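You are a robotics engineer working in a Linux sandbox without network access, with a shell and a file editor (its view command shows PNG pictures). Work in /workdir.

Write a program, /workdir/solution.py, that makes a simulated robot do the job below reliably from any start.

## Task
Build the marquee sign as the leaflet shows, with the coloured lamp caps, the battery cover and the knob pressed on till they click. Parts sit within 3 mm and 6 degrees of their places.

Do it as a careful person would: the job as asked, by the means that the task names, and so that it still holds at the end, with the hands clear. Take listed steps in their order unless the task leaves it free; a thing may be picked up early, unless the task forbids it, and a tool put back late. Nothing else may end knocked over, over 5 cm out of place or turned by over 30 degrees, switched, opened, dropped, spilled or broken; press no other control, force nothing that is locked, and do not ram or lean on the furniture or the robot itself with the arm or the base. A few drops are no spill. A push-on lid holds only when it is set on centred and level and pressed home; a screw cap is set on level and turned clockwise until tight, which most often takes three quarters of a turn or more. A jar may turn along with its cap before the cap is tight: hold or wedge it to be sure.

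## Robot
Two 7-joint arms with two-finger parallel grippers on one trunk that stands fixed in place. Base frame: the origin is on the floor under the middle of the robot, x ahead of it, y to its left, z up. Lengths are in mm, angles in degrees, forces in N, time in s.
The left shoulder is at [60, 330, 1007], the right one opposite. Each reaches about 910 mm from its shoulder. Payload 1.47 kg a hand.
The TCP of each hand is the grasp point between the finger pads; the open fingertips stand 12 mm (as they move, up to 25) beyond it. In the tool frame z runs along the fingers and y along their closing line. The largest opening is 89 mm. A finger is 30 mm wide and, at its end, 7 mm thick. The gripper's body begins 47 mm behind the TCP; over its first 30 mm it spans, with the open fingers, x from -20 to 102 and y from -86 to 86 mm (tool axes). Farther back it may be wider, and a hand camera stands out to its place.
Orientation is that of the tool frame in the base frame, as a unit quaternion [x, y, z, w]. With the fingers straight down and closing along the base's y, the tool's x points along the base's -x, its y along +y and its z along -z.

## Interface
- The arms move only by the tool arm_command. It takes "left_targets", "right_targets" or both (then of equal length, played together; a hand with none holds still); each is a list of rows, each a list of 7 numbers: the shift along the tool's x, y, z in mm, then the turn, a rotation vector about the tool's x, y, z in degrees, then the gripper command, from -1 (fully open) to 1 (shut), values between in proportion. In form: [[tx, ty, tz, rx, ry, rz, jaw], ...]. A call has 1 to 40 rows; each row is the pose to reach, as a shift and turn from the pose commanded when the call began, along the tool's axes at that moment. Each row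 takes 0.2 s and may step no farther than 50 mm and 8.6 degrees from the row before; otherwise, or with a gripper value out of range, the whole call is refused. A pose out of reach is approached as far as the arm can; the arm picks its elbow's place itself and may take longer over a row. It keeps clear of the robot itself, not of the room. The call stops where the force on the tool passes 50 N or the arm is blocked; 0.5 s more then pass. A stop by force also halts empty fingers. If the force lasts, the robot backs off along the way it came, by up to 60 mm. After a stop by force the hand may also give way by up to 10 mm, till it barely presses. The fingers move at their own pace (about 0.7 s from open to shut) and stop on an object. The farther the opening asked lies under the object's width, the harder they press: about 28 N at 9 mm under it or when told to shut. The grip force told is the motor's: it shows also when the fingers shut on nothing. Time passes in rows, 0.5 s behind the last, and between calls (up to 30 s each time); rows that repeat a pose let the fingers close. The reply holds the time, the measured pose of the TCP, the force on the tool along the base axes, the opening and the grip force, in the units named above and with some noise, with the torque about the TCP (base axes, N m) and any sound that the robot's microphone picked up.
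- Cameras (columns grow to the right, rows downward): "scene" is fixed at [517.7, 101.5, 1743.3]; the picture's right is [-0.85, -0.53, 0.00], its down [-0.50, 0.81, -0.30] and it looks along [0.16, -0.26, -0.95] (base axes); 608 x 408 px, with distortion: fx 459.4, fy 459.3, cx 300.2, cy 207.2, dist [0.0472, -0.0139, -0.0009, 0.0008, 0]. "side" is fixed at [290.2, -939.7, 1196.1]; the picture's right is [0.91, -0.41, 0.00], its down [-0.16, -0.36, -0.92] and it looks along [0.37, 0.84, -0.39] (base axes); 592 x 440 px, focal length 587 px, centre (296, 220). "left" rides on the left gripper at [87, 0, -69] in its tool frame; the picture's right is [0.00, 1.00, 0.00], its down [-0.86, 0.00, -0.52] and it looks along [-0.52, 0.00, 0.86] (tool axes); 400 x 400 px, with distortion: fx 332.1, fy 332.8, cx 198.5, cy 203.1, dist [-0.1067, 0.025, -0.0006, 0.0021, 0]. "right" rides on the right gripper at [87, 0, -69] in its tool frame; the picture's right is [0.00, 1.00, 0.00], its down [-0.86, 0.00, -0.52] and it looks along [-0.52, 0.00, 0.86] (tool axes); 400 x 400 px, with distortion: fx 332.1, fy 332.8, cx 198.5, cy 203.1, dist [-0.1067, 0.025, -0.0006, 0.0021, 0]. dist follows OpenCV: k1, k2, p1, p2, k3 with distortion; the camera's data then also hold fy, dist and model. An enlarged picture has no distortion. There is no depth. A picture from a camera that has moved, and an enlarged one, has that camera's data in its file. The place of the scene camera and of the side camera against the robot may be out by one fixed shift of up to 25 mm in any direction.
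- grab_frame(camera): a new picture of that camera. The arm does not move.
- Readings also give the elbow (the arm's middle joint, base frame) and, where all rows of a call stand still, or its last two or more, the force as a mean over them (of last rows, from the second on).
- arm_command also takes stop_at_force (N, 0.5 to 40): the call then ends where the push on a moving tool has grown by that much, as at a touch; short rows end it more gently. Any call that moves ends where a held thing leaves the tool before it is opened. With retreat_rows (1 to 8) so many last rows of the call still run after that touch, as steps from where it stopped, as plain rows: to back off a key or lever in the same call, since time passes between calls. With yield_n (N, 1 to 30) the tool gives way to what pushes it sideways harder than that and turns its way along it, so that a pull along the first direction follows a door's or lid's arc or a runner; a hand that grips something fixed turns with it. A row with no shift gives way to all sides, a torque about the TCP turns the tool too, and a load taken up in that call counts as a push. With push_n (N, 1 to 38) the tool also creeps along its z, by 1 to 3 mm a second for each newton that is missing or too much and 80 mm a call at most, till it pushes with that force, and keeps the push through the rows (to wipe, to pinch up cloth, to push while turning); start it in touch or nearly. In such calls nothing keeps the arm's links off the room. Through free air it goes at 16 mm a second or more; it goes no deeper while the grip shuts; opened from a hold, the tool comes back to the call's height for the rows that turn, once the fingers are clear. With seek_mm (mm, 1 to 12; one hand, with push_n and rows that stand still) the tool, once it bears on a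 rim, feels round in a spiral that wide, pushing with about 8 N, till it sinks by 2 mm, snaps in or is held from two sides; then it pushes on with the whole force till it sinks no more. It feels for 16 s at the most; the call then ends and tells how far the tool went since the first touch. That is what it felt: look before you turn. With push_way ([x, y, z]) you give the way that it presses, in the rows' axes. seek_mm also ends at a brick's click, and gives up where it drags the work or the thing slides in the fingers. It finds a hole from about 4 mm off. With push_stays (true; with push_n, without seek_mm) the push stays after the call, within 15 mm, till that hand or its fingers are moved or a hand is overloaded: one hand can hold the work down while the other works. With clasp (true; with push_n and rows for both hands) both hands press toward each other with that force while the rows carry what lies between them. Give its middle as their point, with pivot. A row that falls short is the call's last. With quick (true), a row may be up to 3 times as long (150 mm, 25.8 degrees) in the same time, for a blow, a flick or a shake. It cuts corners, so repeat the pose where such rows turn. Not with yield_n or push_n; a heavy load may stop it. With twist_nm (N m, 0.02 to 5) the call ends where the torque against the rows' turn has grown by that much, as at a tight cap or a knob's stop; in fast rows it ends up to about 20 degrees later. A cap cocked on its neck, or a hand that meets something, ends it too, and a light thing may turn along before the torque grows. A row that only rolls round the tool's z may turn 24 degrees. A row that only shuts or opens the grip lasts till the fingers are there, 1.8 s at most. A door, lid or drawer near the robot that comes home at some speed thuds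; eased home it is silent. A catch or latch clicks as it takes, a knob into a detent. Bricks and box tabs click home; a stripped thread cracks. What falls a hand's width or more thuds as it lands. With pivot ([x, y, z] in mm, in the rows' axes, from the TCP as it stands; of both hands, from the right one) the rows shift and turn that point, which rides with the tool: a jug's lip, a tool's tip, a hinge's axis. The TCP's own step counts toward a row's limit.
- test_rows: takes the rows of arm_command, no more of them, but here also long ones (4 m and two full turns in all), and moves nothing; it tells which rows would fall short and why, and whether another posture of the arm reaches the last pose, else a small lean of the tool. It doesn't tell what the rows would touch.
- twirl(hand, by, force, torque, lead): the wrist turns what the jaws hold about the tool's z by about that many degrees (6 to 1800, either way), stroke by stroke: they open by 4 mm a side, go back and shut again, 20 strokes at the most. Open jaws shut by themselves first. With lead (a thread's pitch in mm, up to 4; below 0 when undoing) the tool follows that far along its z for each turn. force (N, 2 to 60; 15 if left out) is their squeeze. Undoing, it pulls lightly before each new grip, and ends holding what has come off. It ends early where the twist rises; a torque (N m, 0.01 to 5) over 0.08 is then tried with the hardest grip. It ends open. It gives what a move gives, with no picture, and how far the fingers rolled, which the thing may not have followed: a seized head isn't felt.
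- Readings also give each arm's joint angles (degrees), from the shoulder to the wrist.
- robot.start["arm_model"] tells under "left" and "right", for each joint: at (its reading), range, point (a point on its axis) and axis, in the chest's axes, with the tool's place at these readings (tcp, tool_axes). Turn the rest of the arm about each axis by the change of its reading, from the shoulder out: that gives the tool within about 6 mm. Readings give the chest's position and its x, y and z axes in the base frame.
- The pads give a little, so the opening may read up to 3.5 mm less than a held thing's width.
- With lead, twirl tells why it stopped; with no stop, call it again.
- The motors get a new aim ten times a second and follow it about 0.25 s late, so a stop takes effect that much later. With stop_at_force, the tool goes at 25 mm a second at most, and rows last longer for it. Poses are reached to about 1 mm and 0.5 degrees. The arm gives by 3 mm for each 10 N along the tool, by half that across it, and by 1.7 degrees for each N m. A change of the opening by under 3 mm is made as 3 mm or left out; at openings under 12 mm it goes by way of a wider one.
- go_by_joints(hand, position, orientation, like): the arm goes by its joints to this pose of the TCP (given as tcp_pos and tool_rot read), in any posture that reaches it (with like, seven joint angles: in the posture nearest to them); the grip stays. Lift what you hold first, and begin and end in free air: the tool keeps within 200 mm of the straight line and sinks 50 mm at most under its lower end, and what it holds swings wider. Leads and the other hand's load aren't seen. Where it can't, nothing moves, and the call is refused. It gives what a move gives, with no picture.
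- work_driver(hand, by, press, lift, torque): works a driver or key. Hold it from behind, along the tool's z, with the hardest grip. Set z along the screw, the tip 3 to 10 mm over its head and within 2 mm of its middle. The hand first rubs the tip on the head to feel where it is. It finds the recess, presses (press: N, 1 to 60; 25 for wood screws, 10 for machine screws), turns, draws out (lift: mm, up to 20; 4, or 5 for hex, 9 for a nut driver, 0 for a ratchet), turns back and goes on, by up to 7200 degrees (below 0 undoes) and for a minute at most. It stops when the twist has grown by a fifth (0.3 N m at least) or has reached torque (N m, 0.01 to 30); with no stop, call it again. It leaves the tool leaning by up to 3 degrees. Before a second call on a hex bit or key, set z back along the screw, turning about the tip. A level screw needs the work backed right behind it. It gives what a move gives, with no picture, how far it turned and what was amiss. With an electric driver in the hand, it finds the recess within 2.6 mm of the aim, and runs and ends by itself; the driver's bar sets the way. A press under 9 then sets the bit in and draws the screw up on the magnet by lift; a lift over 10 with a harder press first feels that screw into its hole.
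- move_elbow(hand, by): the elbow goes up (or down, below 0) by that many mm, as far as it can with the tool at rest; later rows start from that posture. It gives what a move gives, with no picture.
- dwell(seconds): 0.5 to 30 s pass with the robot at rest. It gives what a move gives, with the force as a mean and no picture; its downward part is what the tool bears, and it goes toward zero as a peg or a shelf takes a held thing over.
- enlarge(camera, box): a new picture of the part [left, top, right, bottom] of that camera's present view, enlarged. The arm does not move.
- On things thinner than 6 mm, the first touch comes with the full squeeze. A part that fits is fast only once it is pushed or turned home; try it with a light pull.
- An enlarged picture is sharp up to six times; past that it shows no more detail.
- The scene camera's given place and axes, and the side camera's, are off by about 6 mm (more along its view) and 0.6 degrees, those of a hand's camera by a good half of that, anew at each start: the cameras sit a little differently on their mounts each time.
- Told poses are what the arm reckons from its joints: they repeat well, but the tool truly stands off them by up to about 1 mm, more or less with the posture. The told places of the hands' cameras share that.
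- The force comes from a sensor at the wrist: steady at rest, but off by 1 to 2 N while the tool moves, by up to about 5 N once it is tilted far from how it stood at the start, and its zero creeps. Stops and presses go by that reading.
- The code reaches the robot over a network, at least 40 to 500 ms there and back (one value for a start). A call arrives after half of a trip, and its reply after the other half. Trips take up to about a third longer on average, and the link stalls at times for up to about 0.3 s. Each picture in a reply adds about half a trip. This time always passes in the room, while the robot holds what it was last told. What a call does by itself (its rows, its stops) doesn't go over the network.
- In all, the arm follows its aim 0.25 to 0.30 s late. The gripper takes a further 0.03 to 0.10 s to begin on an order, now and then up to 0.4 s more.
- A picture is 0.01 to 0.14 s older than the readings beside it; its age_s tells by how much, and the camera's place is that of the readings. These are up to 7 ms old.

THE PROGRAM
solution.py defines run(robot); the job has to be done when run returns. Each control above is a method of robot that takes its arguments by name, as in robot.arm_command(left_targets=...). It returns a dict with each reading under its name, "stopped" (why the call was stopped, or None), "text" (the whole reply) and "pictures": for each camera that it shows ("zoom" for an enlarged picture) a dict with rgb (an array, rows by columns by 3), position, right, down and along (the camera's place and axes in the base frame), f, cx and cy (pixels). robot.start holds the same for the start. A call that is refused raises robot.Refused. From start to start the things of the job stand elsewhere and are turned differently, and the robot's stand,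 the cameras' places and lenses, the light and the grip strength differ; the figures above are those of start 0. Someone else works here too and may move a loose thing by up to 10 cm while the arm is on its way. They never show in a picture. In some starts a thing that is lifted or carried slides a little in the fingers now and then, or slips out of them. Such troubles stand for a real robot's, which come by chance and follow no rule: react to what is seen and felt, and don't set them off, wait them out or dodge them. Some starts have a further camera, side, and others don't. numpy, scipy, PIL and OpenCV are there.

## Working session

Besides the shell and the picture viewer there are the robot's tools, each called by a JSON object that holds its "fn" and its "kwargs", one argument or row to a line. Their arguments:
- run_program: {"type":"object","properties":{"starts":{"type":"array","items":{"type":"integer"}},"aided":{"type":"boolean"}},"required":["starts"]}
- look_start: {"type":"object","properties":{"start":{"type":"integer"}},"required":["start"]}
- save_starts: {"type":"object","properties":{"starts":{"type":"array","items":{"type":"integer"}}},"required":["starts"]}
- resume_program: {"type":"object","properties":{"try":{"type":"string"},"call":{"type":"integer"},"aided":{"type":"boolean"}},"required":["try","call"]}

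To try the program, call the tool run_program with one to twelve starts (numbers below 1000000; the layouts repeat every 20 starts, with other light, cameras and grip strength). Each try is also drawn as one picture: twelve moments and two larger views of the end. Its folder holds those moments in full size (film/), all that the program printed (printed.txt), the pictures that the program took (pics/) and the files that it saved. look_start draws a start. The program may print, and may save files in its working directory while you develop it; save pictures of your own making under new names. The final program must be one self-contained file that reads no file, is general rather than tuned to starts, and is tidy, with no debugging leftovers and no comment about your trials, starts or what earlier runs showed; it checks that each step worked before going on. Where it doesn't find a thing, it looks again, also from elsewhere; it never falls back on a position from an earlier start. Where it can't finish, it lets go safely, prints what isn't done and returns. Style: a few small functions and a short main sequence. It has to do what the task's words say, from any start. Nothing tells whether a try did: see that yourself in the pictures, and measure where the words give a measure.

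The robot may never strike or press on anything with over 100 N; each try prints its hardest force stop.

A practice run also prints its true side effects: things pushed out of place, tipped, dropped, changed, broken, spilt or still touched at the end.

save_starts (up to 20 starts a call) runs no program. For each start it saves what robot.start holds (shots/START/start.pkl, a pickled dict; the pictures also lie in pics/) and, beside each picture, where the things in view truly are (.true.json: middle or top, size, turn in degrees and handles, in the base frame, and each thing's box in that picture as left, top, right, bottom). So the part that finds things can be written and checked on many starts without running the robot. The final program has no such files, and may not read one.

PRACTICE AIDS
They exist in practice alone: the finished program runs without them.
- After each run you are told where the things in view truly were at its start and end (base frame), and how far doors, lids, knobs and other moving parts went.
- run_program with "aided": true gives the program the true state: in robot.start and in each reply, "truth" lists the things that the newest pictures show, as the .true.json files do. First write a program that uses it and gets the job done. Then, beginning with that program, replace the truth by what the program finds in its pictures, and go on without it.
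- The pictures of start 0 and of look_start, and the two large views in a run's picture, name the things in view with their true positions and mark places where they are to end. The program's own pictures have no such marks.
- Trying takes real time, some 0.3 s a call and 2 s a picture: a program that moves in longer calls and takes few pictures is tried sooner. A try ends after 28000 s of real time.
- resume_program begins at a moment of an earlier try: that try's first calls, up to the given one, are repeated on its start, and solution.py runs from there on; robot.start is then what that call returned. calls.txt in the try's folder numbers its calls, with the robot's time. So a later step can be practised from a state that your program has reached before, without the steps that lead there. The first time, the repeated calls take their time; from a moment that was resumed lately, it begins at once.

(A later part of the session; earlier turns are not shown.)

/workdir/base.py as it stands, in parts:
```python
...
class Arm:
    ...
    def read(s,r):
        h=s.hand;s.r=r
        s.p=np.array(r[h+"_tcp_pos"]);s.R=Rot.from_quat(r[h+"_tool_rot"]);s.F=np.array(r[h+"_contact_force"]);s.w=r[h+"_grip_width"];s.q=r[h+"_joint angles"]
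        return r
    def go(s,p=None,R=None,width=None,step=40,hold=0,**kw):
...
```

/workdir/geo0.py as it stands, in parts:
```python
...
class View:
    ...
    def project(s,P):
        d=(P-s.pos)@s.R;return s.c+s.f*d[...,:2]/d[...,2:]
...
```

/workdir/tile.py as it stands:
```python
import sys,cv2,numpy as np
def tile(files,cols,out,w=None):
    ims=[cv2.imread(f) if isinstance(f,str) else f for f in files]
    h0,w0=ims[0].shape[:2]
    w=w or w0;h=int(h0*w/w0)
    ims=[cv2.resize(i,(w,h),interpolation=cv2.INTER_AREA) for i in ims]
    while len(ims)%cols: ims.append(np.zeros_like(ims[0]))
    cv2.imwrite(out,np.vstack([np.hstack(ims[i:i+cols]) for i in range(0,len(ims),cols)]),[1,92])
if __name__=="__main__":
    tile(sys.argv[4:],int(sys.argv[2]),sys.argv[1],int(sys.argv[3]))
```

```bash
cd /workdir; cat base.py - > solution.py <<'EOF'
def show(a,name=""):
    r=a.r;print(name,a.p,a.F,a.w,np.round(a.R.as_euler("ZYX",degrees=True),1),r.get("heard"),r["stopped"])
def run(robot):
    a=Arm(robot,"right");a.jaw=1
    a.go(width=30,hold=2);a.go(a.p+[0,0,26]);a.go(width=0,hold=1);show(a)
    a.go([816,5.4,837]);show(a)
    a.go(a.p+[0,0,-10],step=2,stop_at_force=3);show(a)
    fw=np.array([np.cos(.42),np.sin(.42),0]);sd=np.array([-fw[1],fw[0],0]);up=np.array([0,0,1])
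    for d in ((0,0,-3),(0,0,-3),(0,0,-3),(-1,0,0),(-1,0,0),(0,1,0),(0,-1,0),(-1,0,-4),(-1,0,-4),(-1,0,-4),(-1,0,-4),(-1,0,-4),(-1,0,-4),(0,0,0),(8,0,33),(0,0,10)):
        a.go(a.p+d[0]*fw+d[1]*sd+d[2]*up,step=10);show(a,d)
    r=robot.grab_frame(camera="right");print([(t["name"],t["centre"],t["tilt"],t["foot_top_z"]) for t in r["truth"]][:6])
EOF
```

```text
(no output)
```

{"fn": "resume_program", "kwargs": {
  "try": "006_start0",
  "call": 93,
  "aided": true
}}

```text
start 0: the program ran to its end; ended at 140 s after 22 calls; force stops 0; side effects: none; picture: runs/008_start0/film.png
truly, at the start (base frame, mm): walnut back board middle [763.0, -180.0, 766.0], turned -90.0 degrees; letter b middle [795.0, 119.0, 752.0], turned -90.0 degrees; letter a middle [627.0, 120.0, 752.0], turned -90.0 degrees; letter r middle [795.0, -484.0, 752.0], turned -90.0 degrees; battery pack middle [660.0, -445.0, 753.0], turned -90.0 degrees; yellow lamp cap middle [571.0, 0.0, 756.0], turned -90.0 degrees; yellow lamp cap middle [571.0, -300.0, 756.0], turned -90.0 degrees; yellow lamp cap middle [627.0, -210.0, 756.0], turned -90.0 degrees; yellow lamp cap middle [571.0, -120.0, 756.0], turned -90.0 degrees; yellow lamp cap middle [627.0, -30.0, 756.0], turned -90.0 degrees; green lamp cap middle [627.0, -330.0, 756.0], turned -90.0 degrees; green lamp cap middle [571.0, -240.0, 756.0], turned -90.0 degrees; green lamp cap middle [627.0, -150.0, 756.0], turned -90.0 degrees; green lamp cap middle [571.0, -60.0, 756.0], turned -90.0 degrees; blue lamp cap middle [571.0, -360.0, 756.0], turned -90.0 degrees; blue lamp cap middle [627.0, -270.0, 756.0], turned -90.0 degrees
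truly, at the end (base frame, mm): walnut back board middle [763.0, -180.0, 766.0], turned -90.0 degrees; letter b middle [762.0, -27.0, 772.0], turned -90.0 degrees; letter a middle [763.0, -132.0, 772.0], turned -90.0 degrees; letter r middle [764.0, -241.0, 772.0], turned -90.0 degrees; battery pack middle [660.0, -445.0, 753.0], turned -90.0 degrees; yellow lamp cap middle [816.0, 6.0, 793.0], turned -65.0 degrees; yellow lamp cap middle [571.0, -300.0, 756.0], turned -90.0 degrees; yellow lamp cap middle [627.0, -210.0, 756.0], turned -90.0 degrees; yellow lamp cap middle [571.0, -120.0, 756.0], turned -90.0 degrees; yellow lamp cap middle [627.0, -30.0, 756.0], turned -90.0 degrees; green lamp cap middle [627.0, -330.0, 756.0], turned -90.0 degrees; green lamp cap middle [571.0, -240.0, 756.0], turned -90.0 degrees; green lamp cap middle [627.0, -150.0, 756.0], turned -90.0 degrees; green lamp cap middle [571.0, -60.0, 756.0], turned -90.0 degrees; blue lamp cap middle [571.0, -360.0, 756.0], turned -90.0 degrees; blue lamp cap middle [627.0, -270.0, 756.0], turned -90.0 degrees
 [814.1   4.4 837.3] [ 0.3 -0.3 -0.7] 0.0 [ 24.6 -30.6 179.6] None None
 [816.1   5.3 837.7] [-0.2  0.  -0.5] 0.0 [ 24.7 -30.6 179.6] None None
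   {'stop_at_force': 3} [816.7   5.  834.3] F [ 0.3 -0.4  0.6] w 0.0 stopped in row 5 (right hand): the force on the tool changed by as much as was asked {'t': 126.6, 'stopped in row 5 (right hand)': "the force on the tool changed by as much as was asked; the commanded pose now lies on the row's line, as far along as the tool got"}
 [816.7   5.  834.3] [ 0.3 -0.4  0.6] 0.0 [ 24.7 -30.6 179.6] None stopped in row 5 (right hand): the force on the tool changed by as much as was asked; the commanded pose now lies on the row's line, as far along as the tool got
(0, 0, -3) [816.5   5.  834.2] [0.8 0.5 2.7] 0.0 [ 24.6 -31.  179.5] None None
(0, 0, -3) [817.1   5.  834.1] [-1.2 -0.3  5.7] 0.0 [ 24.5 -31.1 179.6] None None
(0, 0, -3) [817.1   5.3 834. ] [-1.3 -0.8  8.3] 0.0 [ 24.4 -31.3 179.8] None None
(-1, 0, 0) [816.9   4.9 834. ] [-0.5  0.4  7.5] 0.0 [ 24.4 -31.4 179.9] None None
(-1, 0, 0) [816.1   4.4 833.8] [1.4 0.6 7.5] 0.0 [ 24.6 -31.6 179.6] None None
(0, 1, 0) [815.8   4.6 833.8] [ 1.4 -0.3  7.7] 0.0 [ 24.5 -31.5 179.6] None None
(0, -1, 0) [815.9   4.4 833.8] [0.7 0.7 7.6] 0.0 [ 24.6 -31.5 179.7] None None
(-1, 0, -4) [815.8   4.4 833.7] [ 1.1  0.7 10.9] 0.0 [ 24.5 -31.8 179.6] None None
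(-1, 0, -4) [815.3   4.7 833.7] [ 0.7  0.5 14.3] 0.0 [ 24.3 -32.1 179.8] None None
(-1, 0, -4) [815.4   5.  832.8] [ 3.4  1.9 16.1] 0.0 [ 24.3 -32.5 179.9] snap None
(-1, 0, -4) [815.4   4.9 832.7] [ 2.4  1.4 19.5] 0.0 [ 24.2 -32.7 179.9] None None
(-1, 0, -4) [815.3   4.8 832.7] [ 1.8  1.4 22.8] 0.0 [ 24.1 -33.2 179.9] None None
(-1, 0, -4) [815.2   4.7 832.6] [ 2.   1.9 25.9] 0.0 [  24.1  -33.4 -180. ] None None
(0, 0, 0) [815.2   4.7 832.6] [ 2.   2.  25.9] 0.0 [  24.   -33.4 -180. ] None None
(8, 0, 33) [816.7   5.5 833. ] [ 0.2 -0.2  0.4] 0.0 [ 24.4 -30.8 179.7] None None
(0, 0, 10) [816.7   5.7 843.7] [ 0.2 -0.1 -0.2] 0.0 [ 24.4 -30.9 179.6] None None
[('walnut back board', [763.0, -180.0, 766.0], 0, [744.0, 789.0]), ('letter b', [762.0, -27.0, 772.0], 0, [764.0, 780.0]), ('letter a', [763.0, -132.0, 772.0], 0, [764.0, 780.0]), ('letter r', [764.0, -241.0, 772.0], 0, [764.0, 780.0]), ('battery pack', [660.0, -445.0, 753.0], 0, [744.0, 761.0]), ('yellow lamp cap', [816.0, 6.0, 793.0], 0, [781.0, 804.0])]
```

```bash
cd /workdir; cat > col.py <<'EOF'
from geo0 import *
import glob
pts=dict(yellow=[(571,-300,760),(571,-120,760),(571,0,760)],green=[(571,-240,760),(571,-60,760)],blue=[(571,-360,760),(571,-180,760),(627,-90,760)],red=[(627,140,760),(795,-450,760)],knob=[(580,-430,762)],orange=[(660,-445,761)],cover=[(655,-520,768)],mat=[(571,-210,744),(571,-270,744),(590,40,744)],board=[(763,-180,764),(763,-25,764)])
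out={k:[] for k in pts};fs=[]
for f in sorted(glob.glob('shots/*/start.pkl')):
    s=pickle.load(open(f,'rb'))
    for cam in ('left','right'):
        v=View(s['pictures'][cam]);T=Rot.from_quat(s[cam+'_tool_rot']);fs.append([v.f,v.rgb.shape[0],v.rgb.shape[1],*T.inv().apply(v.pos-s[cam+'_tcp_pos']),*T.inv().apply(v.R[:,2]),v.raw.get('dist',[0])[0]])
        h,w=v.rgb.shape[:2]
        for k,ps in pts.items():
            for p in ps:
                u,r=np.round(v.project(np.array(p,float))).astype(int)
                if 5<u<w-5 and 5<r<h-5 and (r<.64*h or .25*w<u<.75*w):
                    c=np.median(v.rgb[r-3:r+4,u-3:u+4].reshape(-1,3),0);hsv=cv2.cvtColor((c/255).astype(np.float32)[None,None],cv2.COLOR_RGB2HSV)[0,0]
                    out[k].append([(hsv[0]+60)%360-60,hsv[1],hsv[2]*255])
for k,o in out.items(): print(k,len(o),np.percentile(o,[3,50,97],axis=0).T.round(2).tolist())
print(np.min(fs,0),np.max(fs,0))
EOF
python3 col.py
```

```text
yellow 75 [[42.62, 46.98, 50.72], [0.51, 0.6, 0.64], [136.0, 188.0, 231.0]]
green 52 [[128.59, 136.29, 141.19], [0.43, 0.52, 0.56], [90.53, 131.5, 165.76]]
blue 67 [[219.75, 221.9, 223.7], [0.59, 0.67, 0.72], [114.0, 174.0, 229.04]]
red 22 [[0.99, 2.05, 2.96], [0.63, 0.67, 0.7], [119.82, 145.5, 165.18]]
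knob 14 [[35.83, 38.14, 41.23], [0.6, 0.63, 0.67], [98.95, 118.5, 137.49]]
orange 5 [[27.17, 29.22, 29.97], [0.58, 0.62, 0.63], [166.84, 180.0, 185.76]]
cover 3 [[192.41, 198.75, 201.63], [0.05, 0.05, 0.08], [189.84, 203.0, 203.94]]
mat 70 [[30.1, 36.65, 46.35], [0.14, 0.21, 0.28], [103.21, 118.5, 146.93]]
board 25 [[16.68, 20.0, 22.8], [0.26, 0.31, 0.37], [59.72, 70.0, 88.28]]
[332.1  400.   400.    85.8   -0.87 -69.07  -0.52  -0.     0.85  -0.11] [332.1  400.   400.    89.13   0.7  -67.32  -0.51   0.     0.86  -0.11]
```

```bash
cd /workdir; mkdir -p src; cat > src/1_kit.py <<'EOF'
"""Builds the BAR marquee sign: letters, lamp caps, battery, battery cover and knob.

Everything is found with the hand cameras, by fitting the known outlines of the parts to the
pictures. The hands lean outward, which adds reach and points their cameras straight down.
Lengths are in mm, angles in degrees, forces in N.
"""
from dataclasses import dataclass
from itertools import combinations, product

import cv2
import numpy as np
from scipy.ndimage import gaussian_filter1d
from scipy.optimize import least_squares
from scipy.spatial import cKDTree
from scipy.spatial.transform import Rotation

UP = np.array([0.0, 0.0, 1.0])


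class Trouble(Exception):
    """A step did not work."""


# ---------------------------------------------------------------- geometry

class Pose:
    """A place and orientation; calling it maps points out of its own frame."""

    def __init__(self, p=(0, 0, 0), R=np.eye(3)):
        self.p, self.R = np.array(p, float), R

    def __call__(self, points):
        return np.asarray(points) @ self.R.T + self.p

    def __mul__(self, other):
        return Pose(self(other.p), self.R @ other.R)

    def __add__(self, shift):
        return Pose(self.p + shift, self.R)

    def inv(self):
        return Pose(-self.p @ self.R, self.R.T)

    def moved(self, step):
        """This pose after a shift and a turn, given as six numbers in its own axes."""
        return self * Pose(step[:3], Rotation.from_rotvec(step[3:6], degrees=True).as_matrix())

    def step_to(self, other):
        turn = Rotation.from_matrix(self.R.T @ other.R).as_rotvec(degrees=True)
        return np.r_[(other.p - self.p) @ self.R, turn]

    def at_height(self, z):
        return self + (z - self.p[2]) * UP


def turned(p, yaw=0, pitch=0, roll=0):
    return Pose(p, Rotation.from_euler("ZYX", [yaw, pitch, roll], degrees=True).as_matrix())


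def bearing(vector):
    return np.degrees(np.arctan2(vector[1], vector[0]))


def towards(angle):
    return np.array([np.cos(np.radians(angle)), np.sin(np.radians(angle)), 0.0])


def wrap(angle):
    return (angle + 180) % 360 - 180


def arc(x, y, radius, first, last, count=24):
    return [(x, y) + radius * towards(a)[:2] for a in np.linspace(first, last, count)]


def disc(radius):
    return arc(0, 0, radius, 0, 350, 36)


def oblong(width, length):
    return np.array([(-1, -1), (1, -1), (1, 1), (-1, 1)]) * (width / 2, length / 2)


class Shape:
    """An upright solid: a counter-clockwise outline and a profile of (outward offset, height)."""

    def __init__(self, outline, profile, colour, spacing=2.5):
        self.outline, self.colour = np.array(outline, float), colour
        sides = np.roll(self.outline, -1, 0) - self.outline
        lengths = np.linalg.norm(sides, axis=1)
        counts = np.ceil(lengths / spacing).astype(int)
        points = np.vstack([corner + np.outer((np.arange(n) + 0.5) / n, side)
                            for corner, side, n in zip(self.outline, sides, counts)])
        self.normals = np.repeat(np.c_[sides[:, 1] / lengths, -sides[:, 0] / lengths, 0 * lengths], counts, 0)
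        self.skin = np.stack([np.c_[points, np.full(len(points), z)] + offset * self.normals
                              for offset, z in profile], 1)
        self.height = profile[-1][1]

    def rim(self, eye):
        """The points of the solid that form its silhouette for an eye above it."""
        rays = self.skin - eye
        outermost = np.argmax((rays * self.normals[:, None]).sum(2) / -rays[..., 2], 1)
        return self.skin[np.arange(len(rays)), outermost]


# ---------------------------------------------------------------- the kit

# Per colour: RGB weights that make it stand out from mat and board, and its range of hue.
COLOURS = {
    "red": ((1, -1.1, 0), (-20, 16)),
    "orange": ((0.8, 0, -1), (16, 37)),
    "brass": ((0, 0.86, -1), (28, 56)),
    "yellow": ((0, 0.86, -1), (36, 66)),
    "green": ((-0.6, 1, -0.4), (100, 170)),
    "blue": ((0, -0.86, 1), (200, 245)),
    "white": ((0, 0, 0.6), None),
    "black": ((-1, 0, 0), None),
}

BOARD_THICKNESS = 20
POSTS = {"B": [(-185.4, 53.1), (-185.4, 0), (-123.8, 27.9), (-185.4, -53.1), (-119.8, -27.9)],
         "A": [(-48.2, 50), (-48.2, -24.1), (-83.5, -53.1), (-12.9, -53.1)],
         "R": [(24.8, 53.1), (88.3, 27.8), (24.8, -53.1), (87.9, -53.1)]}
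HOLDER_AT, SHAFT_AT = (163, 32, 0), (163, -50, 0)

POST_PROFILE = [(0, 0), (0, 15.4), (-2, 22.8), (-3.5, 25)]
POST = Shape(disc(6.3), POST_PROFILE, "white")
POST_TIP = Shape(disc(6.3), POST_PROFILE[1:], "white")
SHAFT = Shape(disc(9.2), [(0, 0), (0, 1.5), (-6, 13)], "white")
CLIP = np.array([(16.8, 12), (16.8, 27.9), (-16.8, 27.9), (-16.8, 12),
                 (-13.8, 12), (-13.8, 24.9), (13.8, 24.9), (13.8, 12)])
CLIPS = [Shape(CLIP * side, [(0, 0), (0, 10)], "black") for side in (1, -1)]

LETTER_OUTLINES = {
    "B": [(-45.4, 67.6), (-45.4, -67.6)] + arc(4.8, -27.7, 39.9, -90, 48) + arc(0.8, 27.7, 39.9, -38, 90),
    "A": [(-51.7, -67.6), (-27.2, -67.6), (-18.7, -36.3), (18.7, -36.3), (27.2, -67.6), (51.7, -67.6),
          (15.9, 67.6), (-15.9, 67.6)],
    "R": [(-48.1, 67.6), (-48.1, -67.6), (-23.9, -67.6), (-23.9, -12.1), (-7.9, -12.1), (22, -67.6),
          (48.6, -67.6), (17.5, -8.7)] + arc(0, 27.7, 39.9, -62, 90),
}
DOME = [(0, 0)] + [(11.8 * (np.cos(a) - 1), 13 + 11 * np.sin(a)) for a in np.radians([0, 15, 30, 45, 60, 90])]


@dataclass(eq=False)
class Part:
    name: str
    shape: Shape
    seat: Pose           # its foot when home, in the frame of the board's top
    entry: float         # how far above its seat it first meets the board's fittings
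    width: float         # between the fingers
    grips: list          # (x, y, height, heading) of the fingers' lowest edge; none if it is round
    turns: tuple = (0,)  # turns in which it fits its seat
    clicks: bool = False
    home: bool = False


def letter(name, x, grips):
    shape = Shape(LETTER_OUTLINES[name], [(0, 0), (0, 16)], "red", 4.5)
    return Part("letter " + name, shape, Pose((x, 0, 0)), 25, 24, grips)


def caps(colour, name):
    shape = Shape(disc(11.8), DOME, colour)
    return [Part(f"{colour} cap {k}", shape, Pose((x, y, 16.5)), 8.5, 24, [], clicks=True)
            for k, (x, y) in enumerate(POSTS[name], 1)]


def leaflet():
    """The parts in the order of the leaflet's steps."""
    band = Shape(oblong(26.4, 15.2), [(0, 17.5)], "orange", 2)
    cover = Shape(oblong(42, 64), [(0, 1), (0, 22), (-1.5, 24)], "white")
    knob = Shape(disc(14), [(0, 0), (0, 16), (-2, 18)], "brass")
    return [letter("R", 60.7, [(-36, -36, 2.5, 90), (-36, 34, 4.5, -90)]),
            letter("A", -48.2, [(37.7, -61, 2.5, 104.8), (-37.7, -61, 2.5, 75.2)]),
            letter("B", -152.2, [(-33.3, -34, 4.5, 90), (-33.3, -21.4, 4.5, -90)]),
            *caps("yellow", "B"), *caps("green", "A"), *caps("blue", "R"),
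            Part("battery pack", band, Pose(HOLDER_AT), 10, 26.4, [(0, -3, 4, 90), (0, 3, 4, -90)], (0, 180)),
            Part("battery cover", cover, Pose(HOLDER_AT), 18, 42, [(0, -5, 4, 90), (0, 5, 4, -90)], (0, 180), True),
            Part("knob", knob, Pose(SHAFT_AT) + 4 * UP, 10, 28, [], clicks=True)]


EOF
cat > src/2_see.py <<'EOF'
# ---------------------------------------------------------------- seeing

# How far a fit may change x, y, z and the turns about them.
FLAT = np.array([20, 20, 0, 0, 0, 10.0])
FREE = np.array([20, 20, 20, 20, 20, 20.0])


class View:
    """A picture without distortion, with its camera's pose. Hidden pixels hold NaN."""

    def __init__(self, picture, pose):
        self.pose, self.f = pose, picture["f"]
        self.centre = np.array([picture["cx"], picture["cy"]]) - 0.5
        self.rgb = np.array(picture["rgb"], np.float32)
        if "dist" in picture:
            ideal = np.array([[self.f, 0, self.centre[0]], [0, self.f, self.centre[1]], [0, 0, 1]])
            lens = ideal + np.diag([0, picture["fy"] - self.f, 0])
            self.rgb = cv2.undistort(self.rgb, lens, np.array(picture["dist"]), None, ideal)

    def pixels(self, points):
        local = self.pose.inv()(points)
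        return (self.centre + self.f * local[..., :2] / local[..., 2:]).astype(np.float32)

    def on_level(self, pixels, z):
        rays = np.c_[(pixels - self.centre) / self.f, np.ones(len(pixels))] @ self.pose.R.T
        return self.pose.p + rays * (z - self.pose.p[2]) / rays[:, 2:]

    def colours(self, grid):
        return cv2.remap(self.rgb, self.pixels(grid), None, cv2.INTER_LINEAR, borderValue=(np.nan,) * 3)

    def grain(self, point):
        """The size of a pixel at that point."""
        return self.pose.inv()(point)[2] / self.f

    def hide(self, points):
        mask = np.zeros(self.rgb.shape[:2], np.uint8)
        cv2.fillConvexPoly(mask, cv2.convexHull(self.pixels(points).astype(np.int32)), 1)
        self.rgb[cv2.dilate(mask, np.ones((5, 5))) > 0] = np.nan


def trace(view, shape, pose, reach):
    """Seeks the shape's edge across its silhouette; gives rim points, offsets (NaN: none) and visibility."""
    rim = shape.rim(pose.inv()(view.pose.p))
    pitch = view.grain(pose.p) / 2
    across = np.arange(-int(reach / pitch) - 4, int(reach / pitch) + 5) * pitch
    tone = view.colours(pose(rim[:, None] + across[:, None] * shape.normals[:, None])) @ COLOURS[shape.colour][0]
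    fall = -gaussian_filter1d(tone, 1.5, axis=1, order=1, mode="nearest", truncate=2.5)
    visible = np.isfinite(fall[:, abs(across) < 2.5 * pitch]).all(1)
    fall = np.nan_to_num(fall)
    steepest = across[fall.argmax(1)]
    weight = np.maximum(fall - 0.6 * fall.max(1)[:, None], 1e-9) * (abs(across - steepest[:, None]) < 4.5 * pitch)
    found = visible & (fall.max(1) > 1.0) & (abs(steepest) <= reach + pitch)
    return rim, np.where(found, weight @ across / weight.sum(1), np.nan), visible


class Edges:
    """The edges that one view shows of a model, which is a list of (shape, position)."""

    def __init__(self, view, model, pose, reach):
        traces = [trace(view, shape, pose * Pose(at), reach) for shape, at in model]
        offsets = np.concatenate([t[1] for t in traces])
        found = np.isfinite(offsets)
        self.visible = sum(t[2].sum() for t in traces)
        self.rim = np.vstack([t[0] + at for t, (_, at) in zip(traces, model)])[found]
        self.normals = np.vstack([shape.normals for shape, _ in model])[found]
        self.rays = (view.pose.inv() * pose)(self.rim + offsets[found, None] * self.normals)

    def misfit(self, camera, pose):
        eye = pose.inv() * camera
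        rays = self.rays @ eye.R.T
        hits = eye.p + rays * (self.rim[:, 2:] - eye.p[2]) / rays[:, 2:]
        return ((hits - self.rim) * self.normals).sum(1)


def fit(view, model, guess, freedom=FLAT, reach=5):
    """Fits a model's pose to a view; gives the pose and the share of its visible outline that agrees."""
    grain, x = view.grain(guess.p), np.zeros(6)
    for span in (reach, reach, reach / 2, 1.5):
        edges = Edges(view, model, guess.moved(x * freedom), span)
        x = least_squares(lambda v: np.r_[edges.misfit(view.pose, guess.moved(v * freedom)), v], x,
                          loss="cauchy", f_scale=span / 8 + grain / 4, max_nfev=30).x
    pose = guess.moved(x * freedom)
    agreeing = np.sum(abs(edges.misfit(view.pose, pose)) < 0.4 + 0.8 * grain)
    return pose, agreeing / max(edges.visible, 14)


def peaks(score, apart, count):
    """(column, row) of the highest local maxima."""
    rows, columns = np.nonzero((score == cv2.dilate(score, np.ones((apart, apart)))) & (score > 0))
    return np.c_[columns, rows][np.argsort(-score[rows, columns])[:count]]


def stencil(shape, yaw, cell):
    """A filter for the mean inside the turned outline, less the mean just around it."""
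    half = int(np.linalg.norm(shape.outline, axis=1).max() / cell) + 5
    inside = np.zeros((2 * half + 1,) * 2, np.float32)
    corners = shape.outline @ turned(UP, yaw).R[:2, :2].T / cell + half
    cv2.fillPoly(inside, [np.round(corners).astype(np.int32)], 1)
    around = cv2.dilate(inside, np.ones((7, 7))) - inside
    return inside / inside.sum() - around / around.sum()


def has_colour(view, shape, pose):
    inner = view.colours(pose(shape.rim(pose.inv()(view.pose.p)) - 4 * shape.normals)[None])[0]
    inner = inner[np.isfinite(inner[:, 0])]
    if len(inner) < 0.6 * len(shape.normals):
        return False
    hue, saturation, _ = cv2.cvtColor(np.median(inner, 0)[None, None], cv2.COLOR_RGB2HSV)[0, 0]
    hues = COLOURS[shape.colour][1]
    return saturation > 0.33 and (hue - hues[0]) % 360 < hues[1] - hues[0] if hues else saturation < 0.25


def detect(view, shape, level):
    """The poses of all things of this shape that stand on the given level."""
    cell = 1.5
    span = np.arange(-0.62, 0.62, cell / (view.pose.p[2] - level)) * (view.pose.p[2] - level)
    middle = view.on_level(view.centre[None], level + 0.75 * shape.height)[0]
    grid = np.stack([*np.meshgrid(span, span), np.zeros((len(span),) * 2)], 2) + middle
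    tone = (view.colours(grid) @ COLOURS[shape.colour][0]).astype(np.float32)
    tone = np.nan_to_num(tone, nan=np.nanmedian(tone))
    is_round = len(shape.outline) == len(disc(1))
    yaws = [0] if is_round else range(0, 360, 5)
    scores = np.array([cv2.filter2D(tone, -1, stencil(shape, yaw, cell)) for yaw in yaws])
    found = []
    for column, row in peaks(scores.max(0) - 8, 13, 12):
        guess = turned(grid[row, column], yaws[scores[:, row, column].argmax()]).at_height(level)
        if has_colour(view, shape, guess):
            pose, agreement = fit(view, [(shape, (0, 0, 0))], guess)
            if agreement > 0.72 and has_colour(view, shape, pose):
                found.append(pose)
    return found


def match_pegs(view, pegs):
    """The pose that best lays the pattern of pegs on the picture's bright spots, at any distance."""
    bright = np.nan_to_num(view.rgb[..., 1:].max(2), nan=np.nanmedian(view.rgb))
    contrast = cv2.GaussianBlur(bright, (0, 0), 3) / (cv2.medianBlur(bright.astype(np.uint8), 41) + 20.0)
    spots = peaks(contrast - 1.1, 15, 40)
    if len(spots) < 6:
        return None
    level = view.pose.p[2] - 350
    flat = view.on_level(spots, level)[:, :2]
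    tree, seen, pattern = cKDTree(flat), flat @ (1, 1j), pegs[:, :2] @ (1, 1j)
    layouts = np.vstack([(seen[:, None, None] + (seen - seen[:, None])[..., None] * (pattern - a) / (b - a))
                         .reshape(-1, len(pegs)) for a, b in combinations(pattern, 2) if 100 < abs(b - a) < 160])
    factors = (layouts[:, 1] - layouts[:, 0]) / (pattern[1] - pattern[0])
    gaps, nearest = tree.query(np.stack([layouts.real, layouts.imag], 2))
    closeness = np.maximum(1 - (gaps / (9 * abs(factors[:, None]) + 1e-9)) ** 2, 0)
    best = np.argmax(closeness.sum(1) * (abs(factors) > 0.55) * (abs(factors) < 2.2))
    hit = closeness[best] > 0
    if hit.sum() < 5:
        return None
    start = [*flat[nearest[best]].mean(0), level, np.angle(factors[best], deg=True)]
    rays = view.on_level(spots[nearest[best, hit]], view.pose.p[2] - 1) - view.pose.p
    x = least_squares(lambda v: np.cross(turned(v[:3], v[3])(pegs[hit]) - view.pose.p, rays).ravel(), start,
                      loss="soft_l1").x
    return turned(x[:3], x[3])


EOF
cat > dev.py <<'EOF'
import pickle,sys,types,glob
import numpy as np
np.set_printoptions(precision=2,suppress=True,linewidth=170)
m=types.ModuleType('sol');sys.modules['sol']=m
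exec(compile(''.join(open(f).read() for f in sorted(glob.glob('/workdir/src/[0-9]*.py'))),'sol','exec'),m.__dict__)
from sol import *
def mkview(c,e=np.zeros(6)):
    T=Pose(c['p'],Rotation.from_quat(c['quat']).as_matrix())
    cam=Pose(c['position'],Rotation.from_matrix(np.c_[c['right'],c['down'],c['along']]).as_matrix())
    return View(c,Pose(cam.p+T.R@e[:3],Rotation.from_rotvec(T.R@e[3:],degrees=True).as_matrix()@cam.R))
def draw(v,items,s=2):
    im=cv2.resize(np.nan_to_num(v.rgb[...,::-1],nan=90).clip(0,255).astype(np.uint8),None,fx=s,fy=s,interpolation=cv2.INTER_CUBIC)
    for sh,pose in items:
        for p in v.pixels(pose(sh.rim(pose.inv()(v.pose.p)))): cv2.circle(im,tuple(np.round(p*s+(s-1)/2).astype(int).tolist()),1,(0,255,0),-1)
    return im
EOF
cat > t1.py <<'EOF'
from dev import *
import time
LOG=pickle.load(open('runs/005_start0/log.pkl','rb'));(P,E,prof,b,J),ids=pickle.load(open('g1.pkl','rb'))
V=[mkview(c,E[c['hand']]) for c in LOG];parts=leaflet();shapes={p.shape:p.name for p in parts}
pegs=np.array([(x,y,14) for k in POSTS for x,y in POSTS[k]])
model=[(POST,(x,y,0)) for x,y,_ in pegs]
for i in (20,22,24,26):
    t=time.time();g=match_pegs(V[i],pegs)
    if g: p,a=fit(V[i],model,g,FLAT+[0,0,20,0,0,0]);print(i,'board',g.p,p.p,bearing(p.R[:,0]),a,time.time()-t)
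for i in (20,22,24,46,48):
    t=time.time()
    for s,n in shapes.items():
        d=detect(V[i],s,742.8)
        if d: print(i,n,[(p.p[:2].round(1).tolist(),round(bearing(p.R[:,0])),round(float(fit(V[i],[(s,(0,0,0))],p)[1]),2)) for p in d])
    print(time.time()-t)
# heights of the small things from all views
for name,mod,at,hs in (('cap',[(parts[12].shape,(0,0,0))],(571,-360,742.8),0),('knob',[(parts[-1].shape,(0,0,0))],(580,-430,742.8),0),('cover',[(parts[-2].shape,(0,0,0))],(655,-520,742.8),0),('band',[(parts[-3].shape,(0,0,0))],(660,-445,742.8),0),('clips',[(c,(0,0,0)) for c in CLIPS],(795,-343,762.8),0),('shaft',[(SHAFT,(0,0,0))],(713,-343,762.8),0),('posts',model,(763,-180,762.8),0)):
    x=np.zeros(4);g=turned(at,-90)
    for r in (3,2,1.5):
        ed=[(v,Edges(v,mod,g+x[:3],r)) for v in V[26:]]
        f=lambda x:np.concatenate([e.misfit(v.pose,g+x[:3])-x[3] for v,e in ed])
        x=least_squares(f,x,loss='cauchy',f_scale=.3).x
    z=np.concatenate([e.rim[:,2] for v,e in ed]);r=f(x*[1,1,0,0])
    print(name,x,np.median(abs(f(x))).round(2),{round(float(k),1):(int((z==k).sum()),float(np.median(r[z==k]).round(2))) for k in np.unique(z)})
EOF
python3 t1.py
```

```text
20 board [ 762.9  -180.54  767.81] [ 763.24 -179.98  762.07] -90.03521560212893 0.9490740740740741 0.0677490234375
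22 board [ 672.36 -412.51  916.75] [ 673.7  -408.65  917.13] -147.72811320280306 0.16414141414141414 0.15395832061767578
24 board [ 762.93 -181.01  764.57] [ 762.96 -179.64  762.76] -90.04105146251509 0.9871794871794872 0.11603021621704102
26 board [ 762.71 -181.31  765.09] [ 763.26 -179.93  762.83] -90.00926126554063 0.9735576923076923 0.16700267791748047
20 letter A [([627.5, 120.1], -90, 1.0)]
20 letter B [([795.8, 119.9], -90, 0.99)]
20 yellow cap 5 [([571.1, -0.7], 0, 1.0), ([626.9, -31.2], 0, 1.0), ([571.6, -120.2], 0, 1.0)]
20 blue cap 4 [([627.5, -90.4], 0, 0.81)]
2.644310235977173
22 letter R [([795.6, -483.7], -90, 0.88)]
22 letter B [([795.8, -481.7], -90, 0.74)]
22 yellow cap 5 [([627.5, -210.3], 0, 0.94), ([571.3, -300.9], 0, 0.83), ([579.0, -431.3], 2, 1.0)]
22 blue cap 4 [([627.4, -270.7], 0, 0.83), ([571.5, -360.8], 0, 0.83)]
22 battery pack [([660.5, -444.7], 90, 1.0)]
22 battery cover [([654.6, -521.7], 90, 0.94)]
22 knob [([580.7, -430.7], 0, 0.72)]
2.5832149982452393
24 yellow cap 5 [([627.0, -30.6], 0, 0.89), ([569.9, -120.6], 0, 0.89), ([625.1, -211.7], 0, 0.75), ([571.0, -300.9], 0, 0.97)]
24 green cap 4 [([627.4, -150.7], 0, 0.75), ([571.4, -60.6], 0, 0.78), ([571.2, -240.8], 0, 0.83)]
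24 blue cap 4 [([627.0, -90.3], 0, 0.86), ([571.3, -180.5], 0, 0.78), ([627.2, -270.7], 0, 0.81)]
2.437190294265747
46 battery pack [([660.1, -445.8], 90, 0.82)]
46 battery cover [([654.8, -521.1], 90, 0.99)]
46 knob [([580.0, -430.4], 0, 0.86)]
0.8970284461975098
48 yellow cap 5 [([571.1, -300.3], 0, 0.94)]
48 green cap 4 [([626.8, -330.2], 0, 0.86)]
48 blue cap 4 [([571.1, -360.4], 0, 1.0)]
48 battery pack [([660.0, -444.9], 90, 1.0)]
48 knob [([579.9, -430.3], 0, 0.75)]
1.0223166942596436
cap [ 0.03 -0.78  0.8  -0.23] 0.15 {0.0: (39, -0.28), 13.0: (94, -0.19), 15.8: (24, -0.01)}
knob [ 0.04 -0.67  0.29 -0.17] 0.19 {0.0: (79, -0.26), 16.0: (118, -0.11)}
cover [ 0.06 -0.76  0.9   0.05] 0.14 {1.0: (106, -0.19), 22.0: (211, 0.23)}
band [ 0.07 -0.4  -0.51  0.05] 0.18 {17.5: (208, 0.07)}
clips [ 0.11  0.44 -0.43 -0.02] 0.43 {0.0: (226, 0.21), 10.0: (145, -0.13)}
shaft [-0.17  0.25  2.53 -0.31] 0.14 {0.0: (60, -1.09), 1.5: (90, 0.04), 13.0: (5, 0.18)}
posts [ 0.1   0.03 -0.02  0.01] 0.16 {0.0: (1727, 0.02), 15.4: (998, -0.03), 22.8: (660, 0.01)}
```

```bash
cd /workdir; cat > t2.py <<'EOF'
from dev import *
import tile
LOG=pickle.load(open('runs/005_start0/log.pkl','rb'))
fs=sorted(glob.glob('runs/006_start0/pics/*.png'))[4:]
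rd=lambda f:cv2.imread(f)[...,::-1]
crops=[(LOG[48]['rgb'][130:230,225:325],'brass'),(rd(fs[14])[250:350,160:260],'brass'),(rd(fs[6])[250:350,160:260],'yellow'),(rd(fs[9])[150:300,130:280],'yellow'),(LOG[48]['rgb'][50:150,50:150],'green'),(rd(fs[10])[200:350,135:285],'orange'),(LOG[50]['rgb'][40:340,30:330],'black')]
COLOURS['black']=((-1,0,1),None)
rows=[[],[],[]]
for c,k in crops:
    c=c.astype(np.float32);rows[0].append(c[...,::-1].astype(np.uint8))
    for r,t in ((1,c),(2,c/(c.mean(2,keepdims=True)+15))):
        t=t@np.array(COLOURS[k][0]);lo,hi=np.percentile(t,[1,99.5]);rows[r].append(np.dstack([np.clip((t-lo)/(hi-lo)*255,0,255).astype(np.uint8)]*3))
tile.tile([cv2.resize(i,(190,190),interpolation=cv2.INTER_CUBIC) for i in sum(rows,[])],7,'v/a.jpg')
EOF
python3 t2.py
```

```text
(no output)
```

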